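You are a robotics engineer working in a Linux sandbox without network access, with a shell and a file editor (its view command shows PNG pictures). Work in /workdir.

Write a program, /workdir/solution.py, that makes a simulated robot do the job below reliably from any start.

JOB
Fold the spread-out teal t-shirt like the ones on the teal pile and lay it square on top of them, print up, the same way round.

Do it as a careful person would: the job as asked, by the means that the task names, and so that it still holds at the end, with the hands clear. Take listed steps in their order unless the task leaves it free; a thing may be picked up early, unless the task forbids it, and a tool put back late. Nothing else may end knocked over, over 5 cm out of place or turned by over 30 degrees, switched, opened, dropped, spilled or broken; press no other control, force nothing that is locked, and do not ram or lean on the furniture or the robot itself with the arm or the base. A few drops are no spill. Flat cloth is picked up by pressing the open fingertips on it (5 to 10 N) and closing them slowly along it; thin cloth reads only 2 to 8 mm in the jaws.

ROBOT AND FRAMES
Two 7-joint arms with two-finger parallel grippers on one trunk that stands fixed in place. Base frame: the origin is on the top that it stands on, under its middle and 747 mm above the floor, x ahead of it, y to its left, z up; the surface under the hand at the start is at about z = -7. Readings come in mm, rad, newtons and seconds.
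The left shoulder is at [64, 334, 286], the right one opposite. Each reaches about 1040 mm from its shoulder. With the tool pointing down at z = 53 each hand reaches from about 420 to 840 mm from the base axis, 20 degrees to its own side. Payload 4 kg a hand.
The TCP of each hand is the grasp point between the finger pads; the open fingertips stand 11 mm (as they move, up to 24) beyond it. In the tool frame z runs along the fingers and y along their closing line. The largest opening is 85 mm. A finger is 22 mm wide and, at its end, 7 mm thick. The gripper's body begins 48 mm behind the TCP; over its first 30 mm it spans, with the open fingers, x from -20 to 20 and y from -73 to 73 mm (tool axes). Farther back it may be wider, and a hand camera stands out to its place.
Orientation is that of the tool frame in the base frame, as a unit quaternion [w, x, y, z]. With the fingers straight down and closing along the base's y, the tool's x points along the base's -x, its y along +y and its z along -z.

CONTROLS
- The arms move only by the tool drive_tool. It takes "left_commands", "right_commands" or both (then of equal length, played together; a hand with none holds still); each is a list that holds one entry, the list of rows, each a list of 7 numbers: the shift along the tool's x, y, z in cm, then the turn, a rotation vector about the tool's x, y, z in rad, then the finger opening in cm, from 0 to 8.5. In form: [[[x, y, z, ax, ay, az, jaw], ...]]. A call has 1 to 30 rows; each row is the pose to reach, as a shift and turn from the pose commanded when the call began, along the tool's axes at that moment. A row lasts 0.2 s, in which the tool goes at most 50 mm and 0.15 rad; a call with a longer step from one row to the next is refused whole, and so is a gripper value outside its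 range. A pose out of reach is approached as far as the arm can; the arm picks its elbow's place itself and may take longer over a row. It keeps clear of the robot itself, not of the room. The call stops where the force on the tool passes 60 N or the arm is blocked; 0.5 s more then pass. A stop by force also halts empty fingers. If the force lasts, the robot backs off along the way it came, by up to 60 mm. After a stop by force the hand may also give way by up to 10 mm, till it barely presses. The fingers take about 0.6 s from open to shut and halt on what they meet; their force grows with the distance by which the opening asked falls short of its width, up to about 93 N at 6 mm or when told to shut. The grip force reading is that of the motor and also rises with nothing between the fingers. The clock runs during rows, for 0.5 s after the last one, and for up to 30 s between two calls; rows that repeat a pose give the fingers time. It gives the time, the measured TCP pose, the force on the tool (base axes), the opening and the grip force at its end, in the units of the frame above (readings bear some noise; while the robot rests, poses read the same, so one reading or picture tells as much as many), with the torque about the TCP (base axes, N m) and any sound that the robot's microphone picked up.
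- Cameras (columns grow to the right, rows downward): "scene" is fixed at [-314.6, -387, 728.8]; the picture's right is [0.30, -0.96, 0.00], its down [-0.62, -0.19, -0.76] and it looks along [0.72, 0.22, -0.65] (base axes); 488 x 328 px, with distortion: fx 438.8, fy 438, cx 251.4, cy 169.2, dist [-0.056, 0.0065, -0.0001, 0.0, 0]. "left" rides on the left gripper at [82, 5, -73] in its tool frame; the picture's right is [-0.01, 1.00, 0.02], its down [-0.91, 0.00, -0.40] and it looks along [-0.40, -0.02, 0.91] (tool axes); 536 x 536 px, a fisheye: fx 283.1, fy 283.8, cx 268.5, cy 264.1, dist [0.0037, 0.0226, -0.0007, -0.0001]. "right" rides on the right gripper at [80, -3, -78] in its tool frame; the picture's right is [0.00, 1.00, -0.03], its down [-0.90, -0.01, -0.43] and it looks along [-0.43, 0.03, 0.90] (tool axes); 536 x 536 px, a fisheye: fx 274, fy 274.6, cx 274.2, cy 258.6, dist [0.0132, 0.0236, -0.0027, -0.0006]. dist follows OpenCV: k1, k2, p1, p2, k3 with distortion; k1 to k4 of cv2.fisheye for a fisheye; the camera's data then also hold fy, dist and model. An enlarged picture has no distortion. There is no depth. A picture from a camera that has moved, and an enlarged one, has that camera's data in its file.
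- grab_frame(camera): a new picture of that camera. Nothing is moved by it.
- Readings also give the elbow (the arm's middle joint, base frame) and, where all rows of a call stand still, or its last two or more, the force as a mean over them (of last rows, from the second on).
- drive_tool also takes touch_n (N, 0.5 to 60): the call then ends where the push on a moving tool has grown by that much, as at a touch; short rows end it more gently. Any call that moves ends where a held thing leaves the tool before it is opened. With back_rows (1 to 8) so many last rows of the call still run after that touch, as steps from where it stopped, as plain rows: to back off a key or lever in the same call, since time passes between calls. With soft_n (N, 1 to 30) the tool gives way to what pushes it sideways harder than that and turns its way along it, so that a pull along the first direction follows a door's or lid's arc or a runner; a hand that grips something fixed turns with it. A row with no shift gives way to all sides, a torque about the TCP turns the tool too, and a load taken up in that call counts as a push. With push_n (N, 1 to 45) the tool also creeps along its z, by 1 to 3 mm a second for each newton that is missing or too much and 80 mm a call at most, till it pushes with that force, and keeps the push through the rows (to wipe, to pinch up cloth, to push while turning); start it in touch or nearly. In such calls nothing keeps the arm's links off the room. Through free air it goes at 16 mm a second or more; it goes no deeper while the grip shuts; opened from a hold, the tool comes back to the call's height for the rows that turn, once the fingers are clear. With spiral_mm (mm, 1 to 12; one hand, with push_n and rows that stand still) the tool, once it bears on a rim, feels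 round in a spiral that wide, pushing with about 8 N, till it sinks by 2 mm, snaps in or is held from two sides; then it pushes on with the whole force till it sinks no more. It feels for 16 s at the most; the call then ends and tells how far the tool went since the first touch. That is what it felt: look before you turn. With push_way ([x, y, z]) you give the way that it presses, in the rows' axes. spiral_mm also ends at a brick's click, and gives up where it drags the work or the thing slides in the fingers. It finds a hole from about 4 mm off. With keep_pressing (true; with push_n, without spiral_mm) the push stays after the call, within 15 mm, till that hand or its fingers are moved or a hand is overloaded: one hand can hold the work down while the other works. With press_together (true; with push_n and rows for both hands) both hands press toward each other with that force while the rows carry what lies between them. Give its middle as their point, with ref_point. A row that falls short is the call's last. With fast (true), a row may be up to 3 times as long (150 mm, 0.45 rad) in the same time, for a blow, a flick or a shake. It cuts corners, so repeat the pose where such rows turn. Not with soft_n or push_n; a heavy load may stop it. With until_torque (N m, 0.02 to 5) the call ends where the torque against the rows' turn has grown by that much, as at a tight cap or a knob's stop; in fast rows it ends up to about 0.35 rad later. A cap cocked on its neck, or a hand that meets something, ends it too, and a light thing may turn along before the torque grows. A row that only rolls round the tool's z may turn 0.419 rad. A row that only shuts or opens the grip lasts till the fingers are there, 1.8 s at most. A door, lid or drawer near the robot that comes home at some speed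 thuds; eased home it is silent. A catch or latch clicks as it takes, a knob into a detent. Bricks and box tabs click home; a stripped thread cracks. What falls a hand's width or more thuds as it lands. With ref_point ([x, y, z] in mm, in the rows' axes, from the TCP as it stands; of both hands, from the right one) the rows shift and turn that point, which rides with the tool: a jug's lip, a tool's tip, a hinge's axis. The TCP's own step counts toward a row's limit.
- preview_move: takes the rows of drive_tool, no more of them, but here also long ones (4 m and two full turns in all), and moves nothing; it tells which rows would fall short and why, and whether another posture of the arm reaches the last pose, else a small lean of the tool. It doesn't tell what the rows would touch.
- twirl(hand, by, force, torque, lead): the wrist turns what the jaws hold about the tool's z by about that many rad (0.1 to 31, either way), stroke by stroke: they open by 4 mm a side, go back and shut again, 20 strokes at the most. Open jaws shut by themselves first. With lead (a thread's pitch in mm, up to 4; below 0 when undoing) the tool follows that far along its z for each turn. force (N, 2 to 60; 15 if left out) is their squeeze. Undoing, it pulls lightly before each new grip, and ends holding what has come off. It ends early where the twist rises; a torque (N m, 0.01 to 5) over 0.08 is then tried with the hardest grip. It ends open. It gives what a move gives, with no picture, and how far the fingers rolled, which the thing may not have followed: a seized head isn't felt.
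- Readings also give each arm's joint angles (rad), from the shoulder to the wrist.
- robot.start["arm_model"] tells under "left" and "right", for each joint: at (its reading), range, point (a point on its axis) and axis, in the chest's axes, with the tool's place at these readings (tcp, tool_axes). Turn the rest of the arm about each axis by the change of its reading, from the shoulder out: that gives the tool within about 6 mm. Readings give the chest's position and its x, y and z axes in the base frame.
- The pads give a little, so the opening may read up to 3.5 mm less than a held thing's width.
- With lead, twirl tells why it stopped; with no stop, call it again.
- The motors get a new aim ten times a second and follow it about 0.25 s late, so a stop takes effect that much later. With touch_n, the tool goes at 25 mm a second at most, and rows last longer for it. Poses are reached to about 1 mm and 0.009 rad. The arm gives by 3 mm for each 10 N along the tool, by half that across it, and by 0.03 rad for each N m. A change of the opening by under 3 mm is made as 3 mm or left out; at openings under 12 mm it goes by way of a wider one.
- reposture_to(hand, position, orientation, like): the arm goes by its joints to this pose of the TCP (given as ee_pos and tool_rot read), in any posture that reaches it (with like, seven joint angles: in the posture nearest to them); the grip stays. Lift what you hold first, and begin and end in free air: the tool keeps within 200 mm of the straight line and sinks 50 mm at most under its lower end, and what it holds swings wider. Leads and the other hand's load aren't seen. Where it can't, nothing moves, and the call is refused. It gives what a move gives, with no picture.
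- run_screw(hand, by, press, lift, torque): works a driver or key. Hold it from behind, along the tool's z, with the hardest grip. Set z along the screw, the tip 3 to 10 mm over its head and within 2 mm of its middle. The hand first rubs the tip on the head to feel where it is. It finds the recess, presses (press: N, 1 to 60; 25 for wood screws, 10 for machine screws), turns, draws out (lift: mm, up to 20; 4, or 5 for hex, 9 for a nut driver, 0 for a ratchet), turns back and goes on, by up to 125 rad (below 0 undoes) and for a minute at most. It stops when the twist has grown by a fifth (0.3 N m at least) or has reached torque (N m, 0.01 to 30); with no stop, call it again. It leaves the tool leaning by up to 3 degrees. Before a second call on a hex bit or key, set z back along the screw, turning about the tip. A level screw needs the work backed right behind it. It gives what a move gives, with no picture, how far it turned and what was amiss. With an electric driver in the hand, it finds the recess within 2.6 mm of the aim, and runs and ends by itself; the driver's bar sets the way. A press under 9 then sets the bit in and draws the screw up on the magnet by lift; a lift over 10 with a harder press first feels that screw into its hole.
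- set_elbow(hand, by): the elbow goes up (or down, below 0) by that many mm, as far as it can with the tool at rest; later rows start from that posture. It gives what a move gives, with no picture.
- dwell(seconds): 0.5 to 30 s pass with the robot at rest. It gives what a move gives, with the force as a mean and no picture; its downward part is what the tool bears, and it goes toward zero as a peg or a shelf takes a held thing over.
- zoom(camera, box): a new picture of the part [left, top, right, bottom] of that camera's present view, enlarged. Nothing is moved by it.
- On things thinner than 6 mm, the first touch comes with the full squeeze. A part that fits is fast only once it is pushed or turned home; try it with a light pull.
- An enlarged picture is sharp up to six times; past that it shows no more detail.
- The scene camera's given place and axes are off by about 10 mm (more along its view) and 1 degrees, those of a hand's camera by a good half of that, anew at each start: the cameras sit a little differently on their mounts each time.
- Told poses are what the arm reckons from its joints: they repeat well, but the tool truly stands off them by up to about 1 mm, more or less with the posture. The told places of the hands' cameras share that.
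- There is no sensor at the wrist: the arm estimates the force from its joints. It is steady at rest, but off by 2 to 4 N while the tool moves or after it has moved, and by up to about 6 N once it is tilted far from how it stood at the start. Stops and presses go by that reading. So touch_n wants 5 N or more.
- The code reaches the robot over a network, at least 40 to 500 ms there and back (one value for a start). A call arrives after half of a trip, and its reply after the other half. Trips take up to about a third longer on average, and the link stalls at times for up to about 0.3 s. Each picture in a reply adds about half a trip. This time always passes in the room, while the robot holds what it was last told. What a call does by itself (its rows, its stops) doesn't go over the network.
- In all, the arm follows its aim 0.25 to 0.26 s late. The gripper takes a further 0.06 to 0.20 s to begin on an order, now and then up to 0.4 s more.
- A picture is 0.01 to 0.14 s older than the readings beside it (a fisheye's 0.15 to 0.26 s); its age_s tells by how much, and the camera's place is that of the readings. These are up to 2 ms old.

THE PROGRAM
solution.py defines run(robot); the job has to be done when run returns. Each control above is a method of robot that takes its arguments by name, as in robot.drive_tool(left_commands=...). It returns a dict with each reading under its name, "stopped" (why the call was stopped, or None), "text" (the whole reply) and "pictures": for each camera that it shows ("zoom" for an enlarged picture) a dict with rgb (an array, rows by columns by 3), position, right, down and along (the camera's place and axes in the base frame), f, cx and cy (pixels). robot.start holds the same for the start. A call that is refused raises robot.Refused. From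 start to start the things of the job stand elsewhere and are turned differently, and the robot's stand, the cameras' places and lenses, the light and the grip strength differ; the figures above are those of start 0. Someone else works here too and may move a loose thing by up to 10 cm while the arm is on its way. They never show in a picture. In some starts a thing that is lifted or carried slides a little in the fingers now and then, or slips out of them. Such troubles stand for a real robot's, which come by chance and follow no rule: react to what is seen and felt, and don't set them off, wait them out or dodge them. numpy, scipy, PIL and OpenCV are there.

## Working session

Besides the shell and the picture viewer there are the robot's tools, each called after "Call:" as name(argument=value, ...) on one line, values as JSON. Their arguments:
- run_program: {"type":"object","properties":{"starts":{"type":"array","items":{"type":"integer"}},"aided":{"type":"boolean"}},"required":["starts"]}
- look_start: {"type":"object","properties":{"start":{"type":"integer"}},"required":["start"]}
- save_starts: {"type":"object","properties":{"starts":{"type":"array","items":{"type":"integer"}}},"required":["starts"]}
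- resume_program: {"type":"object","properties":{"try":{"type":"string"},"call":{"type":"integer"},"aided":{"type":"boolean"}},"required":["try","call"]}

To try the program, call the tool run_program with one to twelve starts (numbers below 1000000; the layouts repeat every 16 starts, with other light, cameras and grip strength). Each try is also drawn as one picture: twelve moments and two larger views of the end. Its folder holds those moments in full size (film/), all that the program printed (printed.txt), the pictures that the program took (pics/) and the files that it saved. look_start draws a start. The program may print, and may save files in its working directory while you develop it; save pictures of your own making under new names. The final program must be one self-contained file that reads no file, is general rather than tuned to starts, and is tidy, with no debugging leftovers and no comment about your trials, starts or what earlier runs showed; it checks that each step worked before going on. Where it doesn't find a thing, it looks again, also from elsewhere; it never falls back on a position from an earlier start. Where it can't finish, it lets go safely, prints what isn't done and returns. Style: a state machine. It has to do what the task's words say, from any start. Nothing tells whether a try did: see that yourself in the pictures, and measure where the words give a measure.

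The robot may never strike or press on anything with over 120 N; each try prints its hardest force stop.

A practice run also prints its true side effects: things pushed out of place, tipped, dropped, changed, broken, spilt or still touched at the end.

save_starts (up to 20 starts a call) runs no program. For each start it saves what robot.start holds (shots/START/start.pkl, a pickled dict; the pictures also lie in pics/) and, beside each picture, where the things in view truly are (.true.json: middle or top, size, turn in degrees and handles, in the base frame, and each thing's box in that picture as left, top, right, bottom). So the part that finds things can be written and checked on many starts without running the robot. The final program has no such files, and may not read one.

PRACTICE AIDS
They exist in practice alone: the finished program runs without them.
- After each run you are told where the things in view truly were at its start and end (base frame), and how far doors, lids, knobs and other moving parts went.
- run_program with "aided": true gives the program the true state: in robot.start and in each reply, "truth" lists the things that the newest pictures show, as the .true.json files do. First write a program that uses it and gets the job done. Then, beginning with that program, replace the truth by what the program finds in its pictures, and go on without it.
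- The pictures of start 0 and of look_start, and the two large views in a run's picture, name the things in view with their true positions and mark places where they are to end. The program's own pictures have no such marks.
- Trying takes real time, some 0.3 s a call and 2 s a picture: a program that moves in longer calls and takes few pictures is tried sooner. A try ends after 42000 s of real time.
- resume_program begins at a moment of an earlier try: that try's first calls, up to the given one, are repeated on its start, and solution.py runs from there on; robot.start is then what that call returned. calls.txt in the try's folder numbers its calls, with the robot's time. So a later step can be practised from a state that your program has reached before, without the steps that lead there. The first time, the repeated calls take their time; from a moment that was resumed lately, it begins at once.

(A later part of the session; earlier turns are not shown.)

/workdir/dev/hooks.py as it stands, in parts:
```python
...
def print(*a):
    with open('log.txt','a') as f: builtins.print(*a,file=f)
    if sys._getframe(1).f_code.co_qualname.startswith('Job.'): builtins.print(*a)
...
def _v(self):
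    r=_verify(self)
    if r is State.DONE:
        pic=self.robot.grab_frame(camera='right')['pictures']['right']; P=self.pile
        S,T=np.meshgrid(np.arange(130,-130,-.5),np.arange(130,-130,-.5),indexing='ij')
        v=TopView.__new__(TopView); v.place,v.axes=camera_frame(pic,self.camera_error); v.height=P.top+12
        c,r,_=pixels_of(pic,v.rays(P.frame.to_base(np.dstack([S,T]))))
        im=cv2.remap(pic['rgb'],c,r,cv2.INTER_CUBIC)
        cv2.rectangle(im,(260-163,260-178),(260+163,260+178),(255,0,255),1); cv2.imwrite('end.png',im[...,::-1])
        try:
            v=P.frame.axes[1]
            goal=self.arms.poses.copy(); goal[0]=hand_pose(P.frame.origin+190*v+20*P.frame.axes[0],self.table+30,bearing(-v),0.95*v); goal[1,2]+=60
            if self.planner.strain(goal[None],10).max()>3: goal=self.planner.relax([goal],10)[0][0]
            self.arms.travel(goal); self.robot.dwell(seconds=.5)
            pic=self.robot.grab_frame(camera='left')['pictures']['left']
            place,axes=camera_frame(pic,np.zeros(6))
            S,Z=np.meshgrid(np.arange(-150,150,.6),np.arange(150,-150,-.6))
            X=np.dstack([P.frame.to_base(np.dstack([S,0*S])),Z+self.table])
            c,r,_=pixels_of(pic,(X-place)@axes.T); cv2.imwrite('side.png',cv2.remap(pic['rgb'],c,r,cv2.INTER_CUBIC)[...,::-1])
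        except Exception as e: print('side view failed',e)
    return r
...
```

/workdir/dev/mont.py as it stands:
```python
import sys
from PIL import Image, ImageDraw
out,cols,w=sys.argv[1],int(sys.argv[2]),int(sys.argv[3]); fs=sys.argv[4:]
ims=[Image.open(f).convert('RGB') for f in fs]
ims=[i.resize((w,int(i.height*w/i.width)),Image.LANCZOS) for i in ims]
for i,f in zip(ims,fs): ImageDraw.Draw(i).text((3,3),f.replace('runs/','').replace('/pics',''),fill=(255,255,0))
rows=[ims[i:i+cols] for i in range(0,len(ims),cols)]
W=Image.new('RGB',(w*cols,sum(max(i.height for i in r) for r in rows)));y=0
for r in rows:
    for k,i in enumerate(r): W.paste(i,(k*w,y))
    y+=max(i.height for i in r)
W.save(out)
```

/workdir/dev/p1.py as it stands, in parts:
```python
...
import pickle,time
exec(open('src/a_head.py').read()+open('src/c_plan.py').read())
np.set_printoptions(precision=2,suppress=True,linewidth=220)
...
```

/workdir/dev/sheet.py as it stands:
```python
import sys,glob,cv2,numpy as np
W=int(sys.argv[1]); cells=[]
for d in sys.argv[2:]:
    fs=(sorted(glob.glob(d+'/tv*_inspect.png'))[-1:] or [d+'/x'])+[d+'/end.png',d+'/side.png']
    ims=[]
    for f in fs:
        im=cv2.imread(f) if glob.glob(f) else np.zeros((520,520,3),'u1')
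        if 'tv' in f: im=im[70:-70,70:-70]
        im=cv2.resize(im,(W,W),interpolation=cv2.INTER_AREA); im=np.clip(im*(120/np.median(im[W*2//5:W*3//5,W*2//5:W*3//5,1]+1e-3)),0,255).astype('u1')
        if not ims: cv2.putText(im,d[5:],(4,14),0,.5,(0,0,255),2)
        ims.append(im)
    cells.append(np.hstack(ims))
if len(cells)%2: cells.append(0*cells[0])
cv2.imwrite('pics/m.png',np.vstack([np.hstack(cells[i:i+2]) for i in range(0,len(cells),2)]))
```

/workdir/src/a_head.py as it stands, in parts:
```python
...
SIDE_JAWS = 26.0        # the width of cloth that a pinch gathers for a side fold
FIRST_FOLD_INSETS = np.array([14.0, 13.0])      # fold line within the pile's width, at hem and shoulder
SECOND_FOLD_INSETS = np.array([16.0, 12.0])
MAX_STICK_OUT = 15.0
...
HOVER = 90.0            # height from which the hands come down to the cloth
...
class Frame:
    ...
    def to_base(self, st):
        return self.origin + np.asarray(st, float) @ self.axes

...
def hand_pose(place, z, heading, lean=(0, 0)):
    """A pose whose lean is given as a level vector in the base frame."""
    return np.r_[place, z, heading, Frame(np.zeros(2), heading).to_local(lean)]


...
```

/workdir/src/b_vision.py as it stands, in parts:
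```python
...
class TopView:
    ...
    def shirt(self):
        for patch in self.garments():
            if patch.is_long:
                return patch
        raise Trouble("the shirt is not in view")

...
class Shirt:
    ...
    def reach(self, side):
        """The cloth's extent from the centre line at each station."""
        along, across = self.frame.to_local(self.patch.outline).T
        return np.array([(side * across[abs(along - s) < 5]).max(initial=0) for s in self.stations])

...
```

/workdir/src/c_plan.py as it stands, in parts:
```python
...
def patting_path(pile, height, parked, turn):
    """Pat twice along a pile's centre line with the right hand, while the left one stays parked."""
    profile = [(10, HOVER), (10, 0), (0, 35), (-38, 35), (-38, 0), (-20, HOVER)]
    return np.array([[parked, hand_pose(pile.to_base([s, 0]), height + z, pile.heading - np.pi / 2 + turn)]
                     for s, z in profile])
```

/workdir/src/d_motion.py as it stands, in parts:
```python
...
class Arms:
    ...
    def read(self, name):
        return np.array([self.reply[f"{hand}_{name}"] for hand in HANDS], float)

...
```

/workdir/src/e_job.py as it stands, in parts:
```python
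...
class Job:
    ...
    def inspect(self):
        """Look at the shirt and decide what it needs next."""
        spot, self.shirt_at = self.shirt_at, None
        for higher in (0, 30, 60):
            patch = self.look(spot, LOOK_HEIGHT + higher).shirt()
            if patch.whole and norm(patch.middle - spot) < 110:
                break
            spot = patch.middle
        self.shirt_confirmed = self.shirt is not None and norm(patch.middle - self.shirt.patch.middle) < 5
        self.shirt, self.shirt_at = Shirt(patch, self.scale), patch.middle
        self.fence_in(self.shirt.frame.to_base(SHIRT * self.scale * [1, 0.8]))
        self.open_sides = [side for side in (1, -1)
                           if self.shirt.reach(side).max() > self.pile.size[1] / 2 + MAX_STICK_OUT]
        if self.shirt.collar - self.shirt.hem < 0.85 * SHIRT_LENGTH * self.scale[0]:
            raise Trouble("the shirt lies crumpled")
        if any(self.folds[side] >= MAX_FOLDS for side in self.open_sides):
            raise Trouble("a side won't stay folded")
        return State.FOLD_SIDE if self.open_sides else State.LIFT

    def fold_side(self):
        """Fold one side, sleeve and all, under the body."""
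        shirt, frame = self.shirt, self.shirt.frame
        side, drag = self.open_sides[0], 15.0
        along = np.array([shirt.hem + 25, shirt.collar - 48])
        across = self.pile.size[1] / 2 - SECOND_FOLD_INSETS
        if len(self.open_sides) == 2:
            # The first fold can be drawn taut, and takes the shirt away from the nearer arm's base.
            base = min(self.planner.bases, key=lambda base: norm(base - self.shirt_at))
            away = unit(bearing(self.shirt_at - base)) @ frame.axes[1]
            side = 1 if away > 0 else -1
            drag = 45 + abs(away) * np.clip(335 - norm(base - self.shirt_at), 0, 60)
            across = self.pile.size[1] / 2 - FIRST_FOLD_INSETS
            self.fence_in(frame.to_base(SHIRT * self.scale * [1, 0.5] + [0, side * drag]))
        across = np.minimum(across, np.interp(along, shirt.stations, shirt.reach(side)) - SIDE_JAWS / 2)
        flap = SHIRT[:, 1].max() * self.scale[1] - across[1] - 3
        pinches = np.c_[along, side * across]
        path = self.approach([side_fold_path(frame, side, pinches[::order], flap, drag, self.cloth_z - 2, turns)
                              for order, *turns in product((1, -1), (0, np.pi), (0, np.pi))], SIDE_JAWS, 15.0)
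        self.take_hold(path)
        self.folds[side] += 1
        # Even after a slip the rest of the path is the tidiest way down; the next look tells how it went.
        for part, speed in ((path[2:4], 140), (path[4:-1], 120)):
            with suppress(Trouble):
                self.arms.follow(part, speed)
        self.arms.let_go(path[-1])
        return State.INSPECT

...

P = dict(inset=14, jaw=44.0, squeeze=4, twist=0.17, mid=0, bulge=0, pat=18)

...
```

```bash
cd /workdir && sed -i 's/c,r,_=pixels_of(pic,v.rays/c,rr,_=pixels_of(pic,v.rays/; s/im=cv2.remap(pic\[.rgb.\],c,r,/im=cv2.remap(pic["rgb"],c,rr,/; s/c,r,_=pixels_of(pic,(X-place)@axes.T); cv2.imwrite(.side.png.,cv2.remap(pic\[.rgb.\],c,r,/c,rr,_=pixels_of(pic,(X-place)@axes.T); cv2.imwrite("side.png",cv2.remap(pic["rgb"],c,rr,/' dev/hooks.py && grep -n "rr" dev/hooks.py | cut -c1-150
cat > dev/sf.py <<'E'
import sys,re,numpy as np
for d in sys.argv[1:]:
    t=open(d+'/log.txt').read()
    parts=t.split('SHIRT')[1:]
    out=[]
    for k,p in enumerate(parts):
        r=[np.array(x.split(),float) for x in re.findall(r'^ +-?1 \[(.*)\]',p,re.M)[:2]]
        w=[re.findall(r' w([\d.]+)',l) for l in p.split('\n') if re.match(r'#\d+ follow<(shut|fold_side)',l)]
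        if k: out.append(' '.join('open' if x.max()>150 else str(x[[1,4,8,11,14]].astype(int).tolist()).replace(',','') for x in r))
        if w and k<len(parts)-1: out.append('w'+'/'.join(w[0])+'>'+'/'.join(w[-1]))
    print(d[5:].replace('start',''),' | '.join(out))
E
python3 dev/sf.py runs/017_start* runs/018_start* runs/019_start*
```

```text
44:        v=TopView.__new__(TopView); v.place,v.axes=camera_frame(pic,self.camera_error); v.height=P.top+12
45:        c,rr,_=pixels_of(pic,v.rays(P.frame.to_base(np.dstack([S,T]))))
46:        im=cv2.remap(pic["rgb"],c,rr,cv2.INTER_CUBIC)
57:            c,rr,_=pixels_of(pic,(X-place)@axes.T); cv2.imwrite("side.png",cv2.remap(pic["rgb"],c,rr,cv2.INTER_CUBIC)[...,::-1])
66:        except ValueError: print(traceback.format_exc()); raise
67:        if name=='calibrate': print('CAL',self.camera_error,self.cloth_z,self.scale)
017_16 w3.6/2.8>3.6/2.4 | [65 66 65 65 69] open | w3.2/2.8>3.2/2.8 | [63 64 66 67 72] [77 74 72 70 69]
017_17 w2.0/2.3>2.0/2.3 | open [65 62 63 62 65] | w2.3/2.0>2.3/2.0 | [82 82 75 72 70] [53 55 60 64 69]
017_18 w4.0/2.9>4.0/2.9 | [64 65 66 66 68] open | w3.2/2.4>3.2/2.4 | [69 71 70 70 72] [73 72 72 71 71]
017_19 w2.8/4.0>2.8/4.0 | [62 64 62 63 67] open | w3.6/3.2>3.6/3.2 | [63 63 63 62 68] [69 69 70 69 68]
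017_20 w2.4/2.9>2.4/2.9 | [67 68 66 65 67] open | w2.4/2.9>2.4/2.9 | [65 68 67 68 73] [76 74 74 74 72]
017_21 w2.0/2.0>2.0/1.6 | open [63 67 67 67 64] | w2.4/2.0>2.4/2.0 | [77 77 75 73 72] [60 59 62 65 71]
017_23 w2.7/4.0>2.7/4.0 | [68 72 69 68 70] open | w3.6/3.1>3.6/3.1 | [63 65 65 64 65] [73 72 73 72 70]
017_24 w2.4/2.8>2.4/2.4 | [62 62 64 64 67] open | w2.8/2.4>2.8/2.4 | [69 72 69 69 72] [70 73 76 77 77]
017_25 w3.7/2.2>3.7/2.2 | [64 67 66 65 67] open | w3.3/2.2>3.0/2.2 | [73 70 70 70 72] [70 73 77 78 76]
017_26 w2.9/2.9>2.9/2.9 | open [62 63 66 67 68] | w2.9/2.9>2.9/2.9 | [78 77 74 72 73] [54 55 60 61 63]
017_28 
017_31 w2.9/3.2>2.9/3.2 | [68 69 68 67 68] open | w3.5/4.0>3.5/4.0 | [70 70 67 65 67] [73 72 73 72 72]
018_28 w3.3/3.9>3.3/3.6 | open [74 72 73 73 71] | w3.6/2.4>3.6/2.4 | [65 68 67 68 70] [75 74 73 74 74]
018_32 w3.0/4.2>3.0/3.0 | [74 74 71 70 71] open | w4.2/3.4>3.0/3.4 | [62 64 64 65 69] [75 74 74 73 69]
018_33 w2.4/1.6>2.4/1.6 | open [61 64 66 66 67] | w2.4/2.7>2.4/2.4 | [67 71 72 73 71] [65 68 70 70 70]
018_34 w4.0/3.1>3.1/3.1 | [74 74 71 70 70] open | w5.3/6.5>4.7/2.8 | [75 73 70 66 67] [61 62 64 66 67]
018_36 w3.8/2.9>3.5/2.9 | [75 74 71 70 72] open | w2.9/2.9>2.9/2.9 | [67 68 65 64 64] [75 74 73 72 68]
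018_38 w2.3/2.3>2.3/2.3 | [69 69 67 66 69] open | w2.9/2.3>2.9/2.9 | [80 80 76 77 78] [64 66 68 69 67]
018_40 w2.7/2.7>2.7/2.7 | [73 71 68 67 67] open | w2.7/5.3>2.7/2.7 | [73 72 69 67 70] [59 61 64 64 66]
018_41 w2.8/3.6>2.8/3.2 | [65 65 64 64 65] open | w3.2/3.2>3.2/3.2 | [70 69 69 68 70] [61 63 66 66 67]
018_42 w3.2/3.2>2.8/3.2 | open [73 73 73 73 75] | w3.2/3.2>3.2/3.2 | [65 68 68 69 71] [72 72 72 74 75]
018_43 w4.4/2.9>4.0/2.9 | [73 72 70 68 70] open | w4.4/2.9>2.9/2.9 | [80 80 76 76 76] [65 67 69 71 69]
018_45 w2.7/2.4>2.7/2.4 | [68 68 65 65 67] open | w2.7/4.1>2.7/4.1 | [69 66 65 62 62] [61 61 64 67 69]
018_46 w2.4/2.1>2.4/2.1 | [62 64 63 63 64] open | w2.8/2.8>2.8/2.4 | [72 68 66 65 68] [60 61 65 68 68]
019_18 w2.9/2.9>2.9/2.9 | [65 68 66 66 68] open | w3.2/3.2>2.9/2.4 | [67 66 64 63 64] [61 63 64 66 68]
019_24 w2.4/3.2>2.4/3.2 | [63 63 63 62 65] open | w1.6/3.2>1.6/2.8 | [75 76 73 74 74] [56 61 68 69 67]
019_28 w2.4/1.5>2.4/1.2 | open [61 64 70 70 71] | w2.7/3.3>2.7/3.3 | [56 62 64 68 71] [81 87 92 85 79]
019_32 w3.0/3.4>3.0/3.4 | [65 68 68 68 71] open | w1.9/3.4>1.9/3.4 | [62 63 63 64 66] [67 66 68 68 70]
019_33 w2.4/2.4>1.9/1.9 | open [62 62 65 64 67] | w2.7/2.4>2.4/2.4 | [61 62 65 66 68] [65 64 65 64 68]
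019_34 w2.8/5.6>2.8/3.7 | [75 72 70 68 67] open | w4.0/4.0>3.7/3.7 | [70 70 65 63 63] [62 63 66 69 71]
019_36 w3.8/2.9>3.8/2.9 | [67 70 68 69 71] open | w2.6/4.5>2.6/3.8 | [70 73 73 75 76] [75 76 78 77 75]
019_38 w2.3/2.9>2.3/2.9 | [64 64 64 64 66] open | w2.3/4.0>2.3/3.6 | [61 62 63 63 66] [68 71 72 70 68]
019_41 w3.2/3.2>3.2/3.2 | [61 62 63 63 63] open | w3.2/4.4>3.2/4.0 | [71 68 64 61 62] [56 57 61 64 65]
019_42 w3.2/4.8>3.2/3.2 | open [72 73 72 72 72] | w4.8/2.8>4.3/2.8 | [64 68 67 69 71] [72 72 71 71 73]
019_45 w2.7/2.7>2.7/2.4 | [65 66 64 64 66] open | w2.7/2.7>2.7/2.4 | [66 65 64 62 64] [62 62 64 66 67]
019_46 w2.4/2.1>2.4/2.1 | [61 63 62 61 62] open | w2.4/2.1>2.1/2.1 | [68 65 63 60 61] [58 59 63 67 68]
```

```bash
cd /workdir && python3 dev/mont.py pics/m.png 3 500 runs/019_start24/side.png runs/019_start36/side.png runs/019_start32/side.png runs/019_start24/end.png runs/019_start36/end.png runs/019_start32/end.png
```

```text
(no output)
```

View /workdir/pics/m.png

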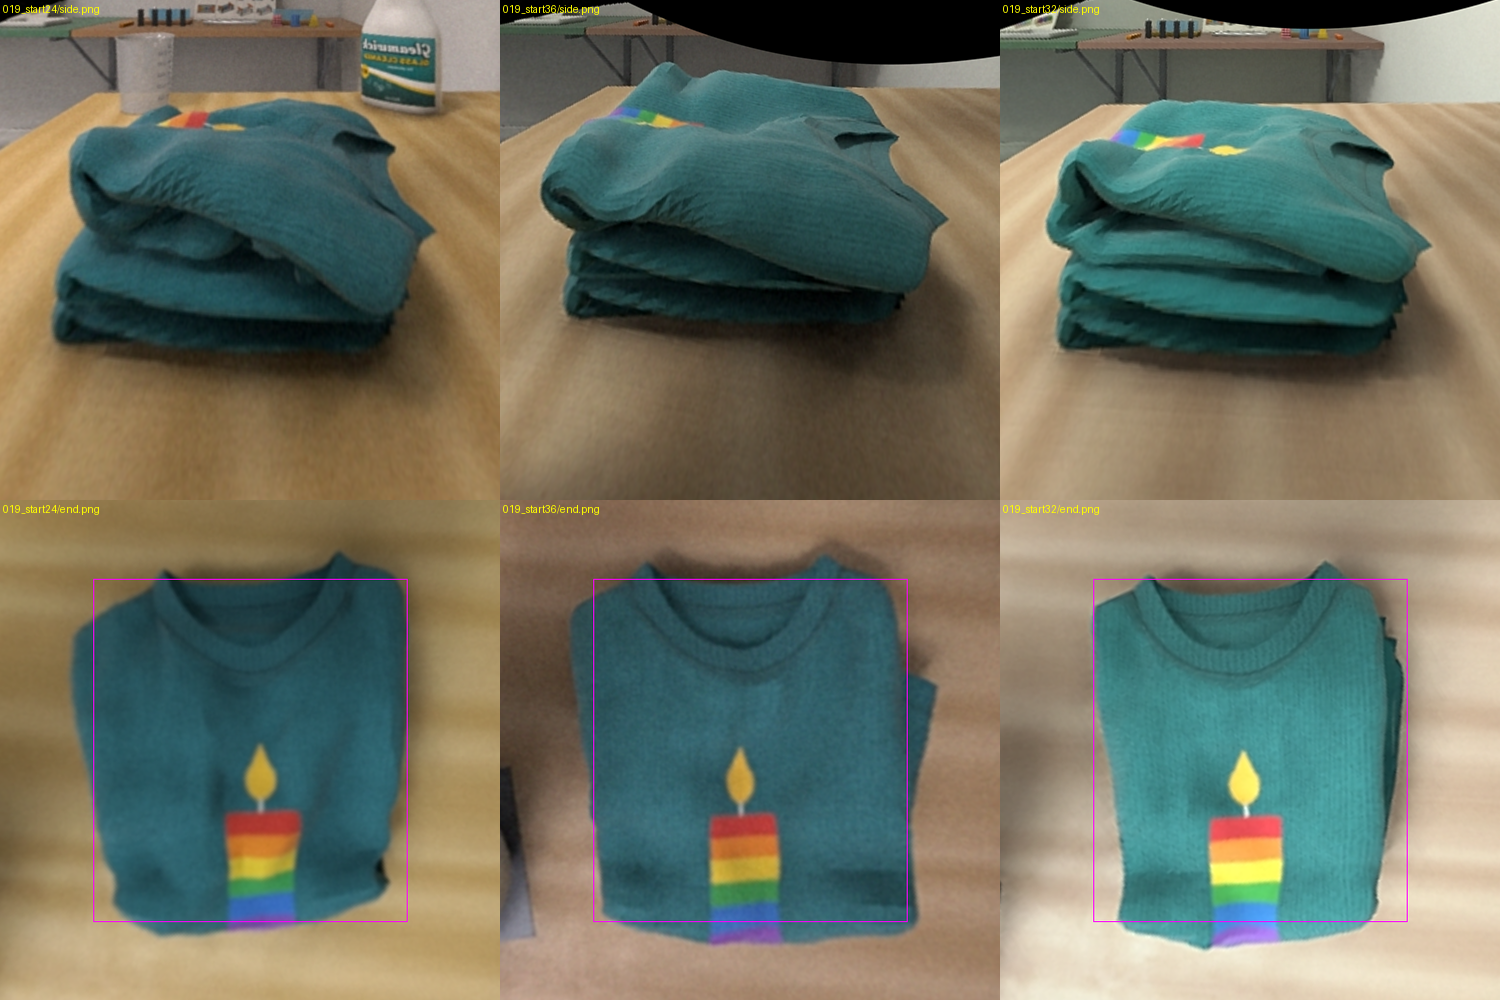

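```bash
cd /workdir && python3 - <<'E'
import re
def sub(f,a,b):
    t=open(f).read(); assert a in t,(f,a); open(f,'w').write(t.replace(a,b))
sub('src/a_head.py','np.array([14.0, 13.0]) ','np.array([14.0, 12.0]) ')
sub('src/a_head.py','np.array([16.0, 12.0])','np.array([13.0, 12.0])')
sub('src/e_job.py','''        if self.shirt.collar - self.shirt.hem < 0.85''','''        halves = {side: self.shirt.reach(side).mean() for side in (1, -1)}
        if not self.open_sides and sum(halves.values()) > self.pile.size[1] - P['wide'] and sum(self.folds.values()) < P['most']:
            self.open_sides = [max(halves, key=halves.get)]
        if self.shirt.collar - self.shirt.hem < 0.85''')
sub('src/e_job.py','''        across = self.pile.size[1] / 2 - SECOND_FOLD_INSETS
''','''        across = self.pile.size[1] / 2 - SECOND_FOLD_INSETS
        across += np.clip(across.mean() - np.median(shirt.reach(-side)), -4, 4)
''')
sub('src/c_plan.py','''    profile = [(10, HOVER), (10, 0), (0, 35), (-38, 35), (-38, 0), (-20, HOVER)]
    return np.array([[parked, hand_pose(pile.to_base([s, 0]), height + z, pile.heading - np.pi / 2 + turn)]
                     for s, z in profile])''','''    profile = [(spot, z) for spot in P['pats'] for z in (35, 0, 35)]
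    profile[0], profile[-1] = (P['pats'][0], HOVER), (P['pats'][-1], HOVER)
    return np.array([[parked, hand_pose(pile.to_base(spot), height + z, pile.heading - np.pi / 2 + turn)]
                     for spot, z in profile])''')
sub('src/e_job.py','bulge=0, pat=18)','bulge=0, pat=16, wide=16, most=4, pats=[(10,0),(-35,0),(-70,22),(-70,-22)])')
E
cat > dev/x.py <<'E'
A=dict(jaw=48.0,twist=0.14); B=dict(jaw=48.0,twist=0.14,wide=80,most=3)
EXP={28:A,36:A,42:A,41:A,46:A,24:A,45:B,34:B,32:B,33:B,38:B,18:B}
E
sh dev/mk.sh dev/x.py; cat dev/starts.py | head -c 1500; grep -h "follow<smooth" runs/019_start2*/log.txt | cut -c1-220
```

```text
STARTS={27294.1: 3, 26316.6: 23, 27466.4: 8, 25887.1: 5, 27048.7: 17, 27183.0: 26, 26654.2: 27, 26860.0: 21, 27221.4: 9, 27394.6: 2, 26349.7: 11, 25567.3: 25, 26094.6: 13, 27382.3: 6, 26312.5: 14, 26859.3: 19, 26371.1: 29, 26363.5: 30, 27249.4: 24, 26502.7: 7, 25735.1: 0, 25711.7: 31, 26475.9: 22, 26490.2: 20, 27321.7: 10, 27994.2: 18, 26759.5: 15, 26402.1: 12, 26702.7: 16, 27012.8: 4, 26641.0: 1, 26323.1: 28}
EXP={}
#77 follow<smooth t178.3 r1018 [209,176,362] Fz-2.0 w50.0 g0.0 q[0.8,-0.2,0.0,1.9,0.0,1.5,-0.0] | [256,-512,165] Fz0.3 w50.0 g0.1 q[-0.5,0.1,0.3,2.3,-0.1,0.8,-0.5]
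#78 follow<smooth t165.1 r775 [209,177,361] Fz1.0 w50.4 g0.1 q[1.0,-0.2,0.2,1.9,0.0,1.5,-0.1] | [398,-505,158] Fz-2.5 w50.4 g0.0 q[-0.2,0.4,0.4,2.0,-0.2,0.8,-0.3]
```

Call:
run_program(starts=[28,36,42,41,46,24,45,34,32,33,38,18], aided=true)

```text
start 28: the program ran to its end; ended at 186 s after 90 calls; force stops 0; side effects: none; picture: runs/020_start28/film.png
truly, at the start (base frame, mm): teal t-shirt middle [276.0, -145.0, -4.0], its own corners (two of the hem, then the upper outer ends) [[64.0, -224.0, -4.0], [289.0, -371.0, -2.0], [499.0, -187.0, -3.0], [149.0, 42.0, -3.0]], the middle of its top edge [364.0, -11.0, -4.0], 100% lying open; folded teal t-shirt middle [414.0, -492.0, 24.0], turned -55.0 degrees; folded teal t-shirt middle [417.0, -501.0, 4.0], turned -57.0 degrees; spray bottle middle [728.0, -321.0, 129.0], turned 85.0 degrees
truly, at the end (base frame, mm): teal t-shirt middle [410.0, -494.0, 47.0], its own corners (two of the hem, then the upper outer ends) [[454.0, -431.0, 39.0], [490.0, -489.0, 40.0], [428.0, -445.0, 44.0], [463.0, -490.0, 52.0]], the middle of its top edge [478.0, -438.0, 36.0], 27% lying open; folded teal t-shirt middle [414.0, -492.0, 24.0], turned -55.0 degrees; folded teal t-shirt middle [417.0, -501.0, 4.0], turned -57.0 degrees; spray bottle middle [728.0, -321.0, 129.0], turned 85.0 degrees
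The shirt lies folded on the pile.

start 36: the program ran to its end; ended at 282 s after 104 calls; force stops 0; side effects: none; picture: runs/020_start36/film.png
truly, at the start (base frame, mm): teal t-shirt middle [238.0, -142.0, 1.0], its own corners (two of the hem, then the upper outer ends) [[123.0, 52.0, 0.0], [18.0, -196.0, 3.0], [238.0, -369.0, 1.0], [400.0, 17.0, 1.0]], the middle of its top edge [387.0, -205.0, 0.0], 100% lying open; large beaker middle [371.0, -687.0, 47.0], turned 26.0 degrees
truly, at the end (base frame, mm): teal t-shirt middle [96.0, -516.0, 53.0], its own corners (two of the hem, then the upper outer ends) [[163.0, -488.0, 48.0], [141.0, -561.0, 50.0], [129.0, -529.0, 44.0], [123.0, -516.0, 44.0]], the middle of its top edge [192.0, -529.0, 40.0], 30% lying open; folded teal t-shirt middle [110.0, -519.0, 28.0], turned -98.0 degrees; folded teal t-shirt middle [105.0, -527.0, 8.0], turned -101.0 degrees; large beaker middle [371.0, -687.0, 47.0], turned 26.0 degrees
The shirt lies folded on the pile.

start 42: the program ran to its end; ended at 231 s after 91 calls; force stops 0; side effects: none; picture: runs/020_start42/film.png
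truly, at the start (base frame, mm): teal t-shirt middle [294.0, 199.0, -3.0], its own corners (two of the hem, then the upper outer ends) [[156.0, 378.0, -3.0], [83.0, 119.0, -1.0], [322.0, -26.0, -2.0], [435.0, 376.0, -2.0]], the middle of its top edge [449.0, 155.0, -3.0], 100% lying open; folded teal t-shirt middle [100.0, -168.0, 25.0], turned -102.0 degrees; folded teal t-shirt middle [95.0, -176.0, 5.0], turned -105.0 degrees
truly, at the end (base frame, mm): teal t-shirt middle [93.0, -167.0, 47.0], its own corners (two of the hem, then the upper outer ends) [[174.0, -84.0, 28.0], [162.0, -208.0, 44.0], [137.0, -147.0, 42.0], [123.0, -213.0, 52.0]], the middle of its top edge [181.0, -181.0, 37.0], 30% lying open; folded teal t-shirt middle [100.0, -168.0, 25.0], turned -102.0 degrees; folded teal t-shirt middle [95.0, -176.0, 5.0], turned -105.0 degrees
The shirt lies folded on the pile.

start 41: the program ran to its end; ended at 203 s after 93 calls; force stops 0; side effects: none; picture: runs/020_start41/film.png
truly, at the start (base frame, mm): teal t-shirt middle [230.0, -115.0, -6.0], its own corners (two of the hem, then the upper outer ends) [[8.0, -158.0, -6.0], [206.0, -340.0, -4.0], [443.0, -192.0, -5.0], [135.0, 91.0, -5.0]], the middle of its top edge [339.0, 4.0, -6.0], 100% lying open; folded teal t-shirt middle [334.0, -471.0, 22.0], turned -54.0 degrees; folded teal t-shirt middle [337.0, -480.0, 2.0], turned -57.0 degrees; kitchen roll middle [652.0, -316.0, 107.0], turned 41.0 degrees
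truly, at the end (base frame, mm): teal t-shirt middle [328.0, -475.0, 45.0], its own corners (two of the hem, then the upper outer ends) [[372.0, -418.0, 43.0], [412.0, -464.0, 39.0], [352.0, -431.0, 50.0], [374.0, -452.0, 39.0]], the middle of its top edge [401.0, -428.0, 34.0], 29% lying open; folded teal t-shirt middle [334.0, -471.0, 22.0], turned -54.0 degrees; folded teal t-shirt middle [337.0, -480.0, 2.0], turned -57.0 degrees; kitchen roll middle [652.0, -316.0, 107.0], turned 41.0 degrees
The shirt lies folded on the pile.

start 46: the program ran to its end; ended at 216 s after 91 calls; force stops 0; side effects: none; picture: runs/020_start46/film.png
truly, at the start (base frame, mm): teal t-shirt middle [225.0, -115.0, -6.0], its own corners (two of the hem, then the upper outer ends) [[5.0, -169.0, -7.0], [212.0, -341.0, -4.0], [441.0, -181.0, -6.0], [120.0, 86.0, -6.0]], the middle of its top edge [327.0, 9.0, -7.0], 100% lying open; folded teal t-shirt middle [390.0, -467.0, 21.0], turned -56.0 degrees; folded teal t-shirt middle [393.0, -476.0, 1.0], turned -59.0 degrees
truly, at the end (base frame, mm): teal t-shirt middle [385.0, -472.0, 44.0], its own corners (two of the hem, then the upper outer ends) [[434.0, -420.0, 37.0], [463.0, -459.0, 36.0], [390.0, -417.0, 52.0], [429.0, -463.0, 37.0]], the middle of its top edge [458.0, -423.0, 33.0], 28% lying open; folded teal t-shirt middle [388.0, -468.0, 21.0], turned -56.0 degrees; folded teal t-shirt middle [391.0, -477.0, 1.0], turned -58.0 degrees
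The shirt lies folded on the pile.

start 24: the program ran to its end; ended at 262 s after 113 calls; force stops 0; side effects: none; picture: runs/020_start24/film.png
truly, at the start (base frame, mm): teal t-shirt middle [273.0, -147.0, 2.0], its own corners (two of the hem, then the upper outer ends) [[51.0, -101.0, 2.0], [164.0, -345.0, 4.0], [440.0, -300.0, 3.0], [265.0, 80.0, 3.0]], the middle of its top edge [419.0, -80.0, 1.0], 100% lying open; folded teal t-shirt middle [276.0, -506.0, 30.0], turned -75.0 degrees; folded teal t-shirt middle [275.0, -515.0, 10.0], turned -78.0 degrees; spray bottle middle [531.0, -727.0, 135.0], turned -129.0 degrees
truly, at the end (base frame, mm): teal t-shirt middle [273.0, -507.0, 54.0], its own corners (two of the hem, then the upper outer ends) [[331.0, -421.0, 51.0], [358.0, -565.0, 53.0], [297.0, -476.0, 48.0], [292.0, -471.0, 69.0]], the middle of its top edge [359.0, -492.0, 43.0], 31% lying open; folded teal t-shirt middle [276.0, -506.0, 30.0], turned -75.0 degrees; folded teal t-shirt middle [275.0, -515.0, 10.0], turned -78.0 degrees; large beaker middle [198.0, -820.0, 48.0], turned 117.0 degrees
The shirt lies folded on the pile.

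start 45: the program ran to its end; ended at 310 s after 127 calls; force stops 0; side effects: none; picture: runs/020_start45/film.png
truly, at the start (base frame, mm): teal t-shirt middle [296.0, -75.0, -5.0], its own corners (two of the hem, then the upper outer ends) [[91.0, 21.0, -5.0], [144.0, -243.0, -3.0], [423.0, -263.0, -4.0], [341.0, 147.0, -4.0]], the middle of its top edge [454.0, -44.0, -5.0], 100% lying open; spray bottle middle [606.0, -508.0, 128.0], turned 168.0 degrees; folded teal t-shirt middle [242.0, -472.0, 23.0], turned -84.0 degrees; folded teal t-shirt middle [239.0, -481.0, 3.0], turned -87.0 degrees
truly, at the end (base frame, mm): teal t-shirt middle [236.0, -472.0, 48.0], its own corners (two of the hem, then the upper outer ends) [[296.0, -420.0, 48.0], [308.0, -498.0, 39.0], [265.0, -465.0, 55.0], [287.0, -476.0, 52.0]], the middle of its top edge [320.0, -469.0, 35.0], 28% lying open; folded teal t-shirt middle [242.0, -472.0, 23.0], turned -84.0 degrees; folded teal t-shirt middle [239.0, -481.0, 3.0], turned -87.0 degrees; spray bottle middle [606.0, -508.0, 128.0], turned 168.0 degrees
The shirt lies folded on the pile.

start 34: the program ran to its end; ended at 200 s after 89 calls; force stops 0; side effects: none; picture: runs/020_start34/film.png
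truly, at the start (base frame, mm): teal t-shirt middle [253.0, -138.0, 2.0], its own corners (two of the hem, then the upper outer ends) [[100.0, 29.0, 2.0], [48.0, -235.0, 4.0], [298.0, -361.0, 2.0], [379.0, 50.0, 2.0]], the middle of its top edge [411.0, -170.0, 1.0], 100% lying open; folded teal t-shirt middle [204.0, -536.0, 30.0], turned -84.0 degrees; folded teal t-shirt middle [202.0, -545.0, 9.0], turned -86.0 degrees; large beaker middle [286.0, 265.0, 48.0], turned -61.0 degrees
truly, at the end (base frame, mm): teal t-shirt middle [193.0, -535.0, 54.0], its own corners (two of the hem, then the upper outer ends) [[267.0, -501.0, 46.0], [252.0, -564.0, 56.0], [210.0, -484.0, 59.0], [241.0, -570.0, 52.0]], the middle of its top edge [282.0, -519.0, 41.0], 26% lying open; folded teal t-shirt middle [204.0, -536.0, 30.0], turned -84.0 degrees; folded teal t-shirt middle [202.0, -545.0, 9.0], turned -86.0 degrees
The shirt lies folded on the pile.

start 32: the program ran to its end; ended at 212 s after 88 calls; force stops 0; side effects: none; picture: runs/020_start32/film.png
truly, at the start (base frame, mm): teal t-shirt middle [250.0, -95.0, -4.0], its own corners (two of the hem, then the upper outer ends) [[103.0, 78.0, -5.0], [42.0, -184.0, -2.0], [288.0, -318.0, -4.0], [383.0, 89.0, -4.0]], the middle of its top edge [407.0, -131.0, -5.0], 100% lying open; folded teal t-shirt middle [221.0, -523.0, 23.0], turned -83.0 degrees; folded teal t-shirt middle [219.0, -533.0, 3.0], turned -85.0 degrees
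truly, at the end (base frame, mm): teal t-shirt middle [204.0, -524.0, 49.0], its own corners (two of the hem, then the upper outer ends) [[273.0, -497.0, 40.0], [268.0, -550.0, 48.0], [218.0, -505.0, 52.0], [222.0, -494.0, 54.0]], the middle of its top edge [297.0, -512.0, 35.0], 27% lying open; folded teal t-shirt middle [218.0, -524.0, 23.0], turned -82.0 degrees; folded teal t-shirt middle [219.0, -533.0, 3.0], turned -85.0 degrees
The shirt lies folded on the pile.

start 33: the program ran to its end; ended at 186 s after 92 calls; force stops 0; side effects: none; picture: runs/020_start33/film.png
truly, at the start (base frame, mm): teal t-shirt middle [274.0, -96.0, -5.0], its own corners (two of the hem, then the upper outer ends) [[58.0, -164.0, -6.0], [276.0, -322.0, -3.0], [495.0, -148.0, -5.0], [157.0, 98.0, -5.0]], the middle of its top edge [369.0, 34.0, -6.0], 100% lying open; folded teal t-shirt middle [384.0, -491.0, 22.0], turned -58.0 degrees; folded teal t-shirt middle [386.0, -501.0, 2.0], turned -61.0 degrees
truly, at the end (base frame, mm): teal t-shirt middle [378.0, -501.0, 45.0], its own corners (two of the hem, then the upper outer ends) [[409.0, -445.0, 45.0], [451.0, -474.0, 38.0], [385.0, -445.0, 44.0], [423.0, -512.0, 46.0]], the middle of its top edge [459.0, -459.0, 34.0], 26% lying open; folded teal t-shirt middle [384.0, -491.0, 22.0], turned -58.0 degrees; folded teal t-shirt middle [386.0, -501.0, 2.0], turned -61.0 degrees; pigment bottle middle [497.0, -756.0, 44.0], turned -65.0 degrees
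The shirt lies folded on the pile.

start 38: the program ran to its end; ended at 258 s after 107 calls; force stops 0; side effects: none; picture: runs/020_start38/film.png
truly, at the start (base frame, mm): teal t-shirt middle [274.0, -159.0, 0.0], its own corners (two of the hem, then the upper outer ends) [[60.0, -85.0, 0.0], [141.0, -342.0, 2.0], [421.0, -331.0, 1.0], [295.0, 67.0, 1.0]], the middle of its top edge [428.0, -110.0, 0.0], 100% lying open; spray bottle middle [591.0, -521.0, 133.0], turned -153.0 degrees; large beaker middle [518.0, -667.0, 47.0], turned 110.0 degrees; folded teal t-shirt middle [225.0, -512.0, 28.0], turned -83.0 degrees; folded teal t-shirt middle [223.0, -522.0, 8.0], turned -86.0 degrees
truly, at the end (base frame, mm): teal t-shirt middle [222.0, -514.0, 51.0], its own corners (two of the hem, then the upper outer ends) [[284.0, -462.0, 43.0], [298.0, -528.0, 44.0], [237.0, -555.0, 64.0], [278.0, -534.0, 53.0]], the middle of its top edge [308.0, -498.0, 40.0], 28% lying open; folded teal t-shirt middle [225.0, -512.0, 28.0], turned -83.0 degrees; folded teal t-shirt middle [223.0, -522.0, 8.0], turned -86.0 degrees; spray bottle middle [591.0, -521.0, 133.0], turned -153.0 degrees
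The shirt lies folded on the pile.

start 18: the program ran to its end; ended at 272 s after 114 calls; force stops 0; side effects: none; picture: runs/020_start18/film.png
truly, at the start (base frame, mm): teal t-shirt middle [253.0, -138.0, 2.0], its own corners (two of the hem, then the upper outer ends) [[100.0, 29.0, 2.0], [48.0, -235.0, 4.0], [298.0, -360.0, 2.0], [379.0, 50.0, 2.0]], the middle of its top edge [411.0, -170.0, 1.0], 100% lying open; folded teal t-shirt middle [204.0, -535.0, 30.0], turned -84.0 degrees; folded teal t-shirt middle [202.0, -545.0, 9.0], turned -86.0 degrees; large beaker middle [286.0, 265.0, 48.0], turned -61.0 degrees
truly, at the end (base frame, mm): teal t-shirt middle [198.0, -537.0, 55.0], its own corners (two of the hem, then the upper outer ends) [[260.0, -486.0, 55.0], [274.0, -566.0, 50.0], [231.0, -586.0, 74.0], [247.0, -543.0, 46.0]], the middle of its top edge [284.0, -526.0, 41.0], 29% lying open; folded teal t-shirt middle [204.0, -535.0, 30.0], turned -84.0 degrees; folded teal t-shirt middle [202.0, -545.0, 9.0], turned -86.0 degrees
The shirt lies folded on the pile.
```

```bash
cd /workdir && python3 dev/sf.py runs/020_start*; python3 dev/st.py runs/020_start* | sed 's/\[(10.*)\]//' && python3 dev/sheet.py 250 runs/020_start*
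```

```text
020_18 w2.9/3.2>2.4/3.2 | [64 67 66 65 68] open | w3.2/2.9>3.2/2.9 | [69 71 72 73 76] [78 77 77 75 70] | w3.5/3.5>3.5/3.5 | [97 95 88 86 85] [59 63 66 65 66] | w5.1/7.7>5.1/6.7 | [73 75 74 76 79] [81 80 79 76 76]
020_24 w2.4/3.6>2.4/3.2 | [64 66 65 65 67] open | w2.4/2.4>2.4/2.4 | [74 75 76 77 77] [75 76 76 74 72] | w2.8/4.4>2.8/4.4 | [61 67 68 69 73] [89 84 82 79 74] | w3.6/3.2>3.6/3.2 | [88 89 87 86 89] [68 71 72 73 72]
020_28 w2.4/1.5>2.4/1.5 | open [73 72 72 71 70] | w2.7/2.4>2.7/2.4 | [67 69 67 65 66] [74 71 73 73 76]
020_32 w3.4/3.4>3.4/3.4 | [65 66 66 67 71] open | w4.9/7.6>4.9/3.0 | [66 68 69 70 71] [71 71 71 70 71]
020_33 w2.4/2.4>2.4/2.4 | open [63 63 66 67 66] | w3.5/2.4>3.5/2.4 | [75 75 72 69 69] [60 61 62 64 65]
020_34 w3.7/3.7>3.7/3.1 | [67 69 67 67 68] open | w4.0/5.6>3.7/2.8 | [66 65 65 63 64] [71 72 72 71 67]
020_36 w3.8/2.9>3.5/2.6 | [74 74 71 69 71] open | w2.6/3.8>2.6/3.8 | [78 76 75 74 76] [62 63 65 67 67]
020_38 w2.0/2.3>2.0/2.3 | [65 68 64 65 68] open | w4.0/2.3>4.0/2.3 | [79 77 75 74 76] [71 72 70 71 72] | w3.2/3.6>3.2/3.2 | [67 71 69 68 70] [70 73 76 75 76]
020_41 w4.4/3.2>4.0/3.2 | [61 61 63 63 66] open | w3.2/2.8>3.2/2.8 | [70 71 73 75 76] [69 69 70 68 67]
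020_42 w3.2/3.2>3.2/3.2 | open [74 74 74 74 77] | w3.6/2.8>3.2/2.8 | [63 66 66 66 67] [71 72 73 74 76]
020_45 w2.7/2.4>2.7/2.4 | [65 66 65 65 67] open | w2.7/2.7>2.7/2.7 | [77 76 75 75 77] [72 69 70 71 70] | w3.6/2.0>3.6/2.0 | [58 65 66 68 70] [86 83 82 77 71] | w2.0/2.7>2.0/2.7 | [98 96 92 90 92] [63 67 67 65 66] | w4.1/4.8>4.1/4.4 | [80 82 77 76 74] [62 64 66 65 68]
020_46 w2.8/1.8>2.4/1.8 | [58 61 61 63 65] open | w2.4/2.1>2.4/2.1 | [68 68 68 69 74] [71 71 70 70 73]
start18 14 48.0 4 0.14 0 0 16 80 3  L [73 74 79] R [81 79 76] pitch 0.0 0.0 w 5.6/5.1 F 5.5/8.3
      [-87 -84] [91 89] flame [-11 -5] 0 dz 33 hem [60 42 17][66 -38 9] slv [24 -56][42 -11] neck [81 1 1] mid [-5 -1 16] top 41
      [-92 -86] [93 92] flame [-11 -3] -5 dz 25 hem [61 43 15][66 -38 10] slv [22 -54][42 -12] neck [81 1 1] mid [-6 -1 15] top 40
start24 14 48.0 4 0.14 0 0 16 16 4  L [88 87 89] R [68 72 72] pitch 0.0 0.0 w 3.6/4.8 F 9.8/6.3
      [-89 -96] [94 104] flame [-11 -9] 0 dz 25 hem [75 69 11][64 -79 11] slv [28 22][24 32] neck [80 -7 2] mid [-3 0 15] top 39
      [-89 -96] [98 105] flame [-12 -8] -1 dz 22 hem [75 68 11][64 -78 13] slv [28 24][25 30] neck [84 -8 3] mid [-3 0 14] top 38
start28 14 48.0 4 0.14 0 0 16 16 4  L [67 67 66] R [74 73 76] pitch 0.0 0.0 w 6.0/5.1 F 7.5/5.4
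      [-87 -77] [90 88] flame [-11 4] -1 dz 26 hem [68 27 5][64 -41 6] slv [38 30][40 -27] neck [81 7 2] mid [-4 0 15] top 40
      [-89 -78] [93 90] flame [-11 5] 0 dz 23 hem [68 27 5][64 -41 6] slv [38 30][41 -26] neck [83 8 2] mid [-4 1 13] top 36
start32 14 44.0 4 0.17 0 0 16 16 4  L [66 69 71] R [71 71 71] pitch 0.0 0.0 w 6.5/6.8 F 4.8/5.7
      [-99 -78] [90 78] flame [-18 -1] -1 dz 33 hem [58 19 9][44 -33 19] slv [2 19][7 29] neck [78 0 2] mid [-14 2 18] top 45
      [-100 -78] [91 79] flame [-17 1] 1 dz 29 hem [58 19 7][46 -33 15] slv [3 19][8 29] neck [80 1 2] mid [-14 2 16] top 41
start33 14 44.0 4 0.17 0 0 16 16 4  L [75 72 69] R [60 62 65] pitch 0.0 0.0 w 5.9/4.9 F 5.8/5.1
      [-91 -77] [85 72] flame [-17 -6] -3 dz 35 hem [44 25 18][66 -20 6] slv [26 40][22 -37] neck [78 -10 2] mid [-11 -4 15] top 40
      [-94 -79] [89 74] flame [-15 -6] -3 dz 29 hem [46 26 13][66 -21 6] slv [25 38][22 -38] neck [81 -13 2] mid [-10 -5 13] top 38
start34 14 44.0 4 0.17 0 0 16 16 4  L [66 65 64] R [71 72 67] pitch 0.0 0.0 w 5.3/7.1 F 7.4/8.4
      [-94 -80] [92 82] flame [-16 4] 0 dz 28 hem [65 28 6][44 -33 17] slv [11 51][33 -38] neck [77 9 1] mid [-11 1 15] top 42
      [-98 -80] [93 84] flame [-15 5] 2 dz 25 hem [66 28 6][45 -33 16] slv [11 51][33 -38] neck [79 9 1] mid [-11 2 14] top 40
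start36 14 44.0 4 0.17 0 0 16 16 4  L [78 75 76] R [62 65 67] pitch 0.0 0.14 w 3.8/4.8 F 6.4/6.2
      [-90 -78] [82 81] flame [-17 -2] 5 dz 52 hem [47 37 11][36 -37 16] slv [19 -7][12 4] neck [78 2 2] mid [-14 1 18] top 44
      [-99 -81] [91 87] flame [-16 -2] 3 dz 37 hem [48 38 10][37 -37 12] slv [20 -7][12 5] neck [83 2 2] mid [-14 1 15] top 40
start38 14 44.0 4 0.17 0 0 16 16 4  L [67 69 70] R [70 76 76] pitch 0.0 0.0 w 4.3/5.9 F 8.7/8.0
      [-84 -77] [89 85] flame [-12 -1] 1 dz 36 hem [63 41 6][70 -25 6] slv [7 -46][51 -28] neck [82 3 2] mid [-3 -3 15] top 36
      [-92 -79] [93 89] flame [-14 1] 1 dz 27 hem [65 42 5][71 -25 6] slv [7 -44][50 -28] neck [84 4 2] mid [-3 -2 13] top 32
start41 14 44.0 4 0.17 0 0 16 16 4  L [70 73 76] R [69 70 67] pitch 0.0 0.0 w 7.2/6.4 F 5.9/6.3
      [-91 -79] [88 89] flame [-15 -2] -3 dz 29 hem [61 20 11][68 -39 7] slv [37 21][44 -8] neck [77 -6 2] mid [-6 0 14] top 36
      [-90 -78] [89 90] flame [-16 -1] -4 dz 25 hem [62 21 11][67 -40 7] slv [38 22][44 -8] neck [79 -5 2] mid [-7 0 13] top 33
start42 14 44.0 4 0.17 0 0 16 16 4  L [63 66 67] R [71 73 76] pitch 0.0 0.25 w 4.3/7.6 F 9.3/6.1
      [-90 -84] [95 102] flame [-15 0] 1 dz 26 hem [56 97 -6][69 -26 9] slv [31 28][33 -39] neck [81 5 2] mid [-6 0 13] top 36
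      [-95 -83] [97 103] flame [-15 -1] 2 dz 22 hem [55 98 -7][69 -26 9] slv [32 28][32 -39] neck [82 4 2] mid [-7 0 12] top 34
start45 14 44.0 4 0.17 0 0 16 16 4  L [80 77 74] R [62 66 68] pitch 0.0 -0.03 w 6.8/6.8 F 6.2/7.1
      [-87 -77] [88 86] flame [-12 -3] 0 dz 38 hem [57 46 18][63 -33 6] slv [24 5][45 -9] neck [74 -4 2] mid [-6 1 17] top 41
      [-90 -77] [93 86] flame [-12 -3] -2 dz 30 hem [59 46 15][63 -33 6] slv [24 5][44 -9] neck [78 -5 2] mid [-6 1 15] top 38
start46 14 44.0 4 0.17 0 0 16 16 4  L [68 68 74] R [71 70 73] pitch 0.0 0.0 w 4.9/6.3 F 8.0/4.8
      [-90 -75] [89 83] flame [-16 1] 1 dz 34 hem [64 13 9][67 -33 5] slv [30 41][39 -17] neck [81 -2 2] mid [-5 -2 14] top 33
      [-91 -76] [91 84] flame [-16 0] -1 dz 32 hem [65 14 6][67 -34 5] slv [30 41][37 -19] neck [83 -2 2] mid [-5 -2 13] top 32
```

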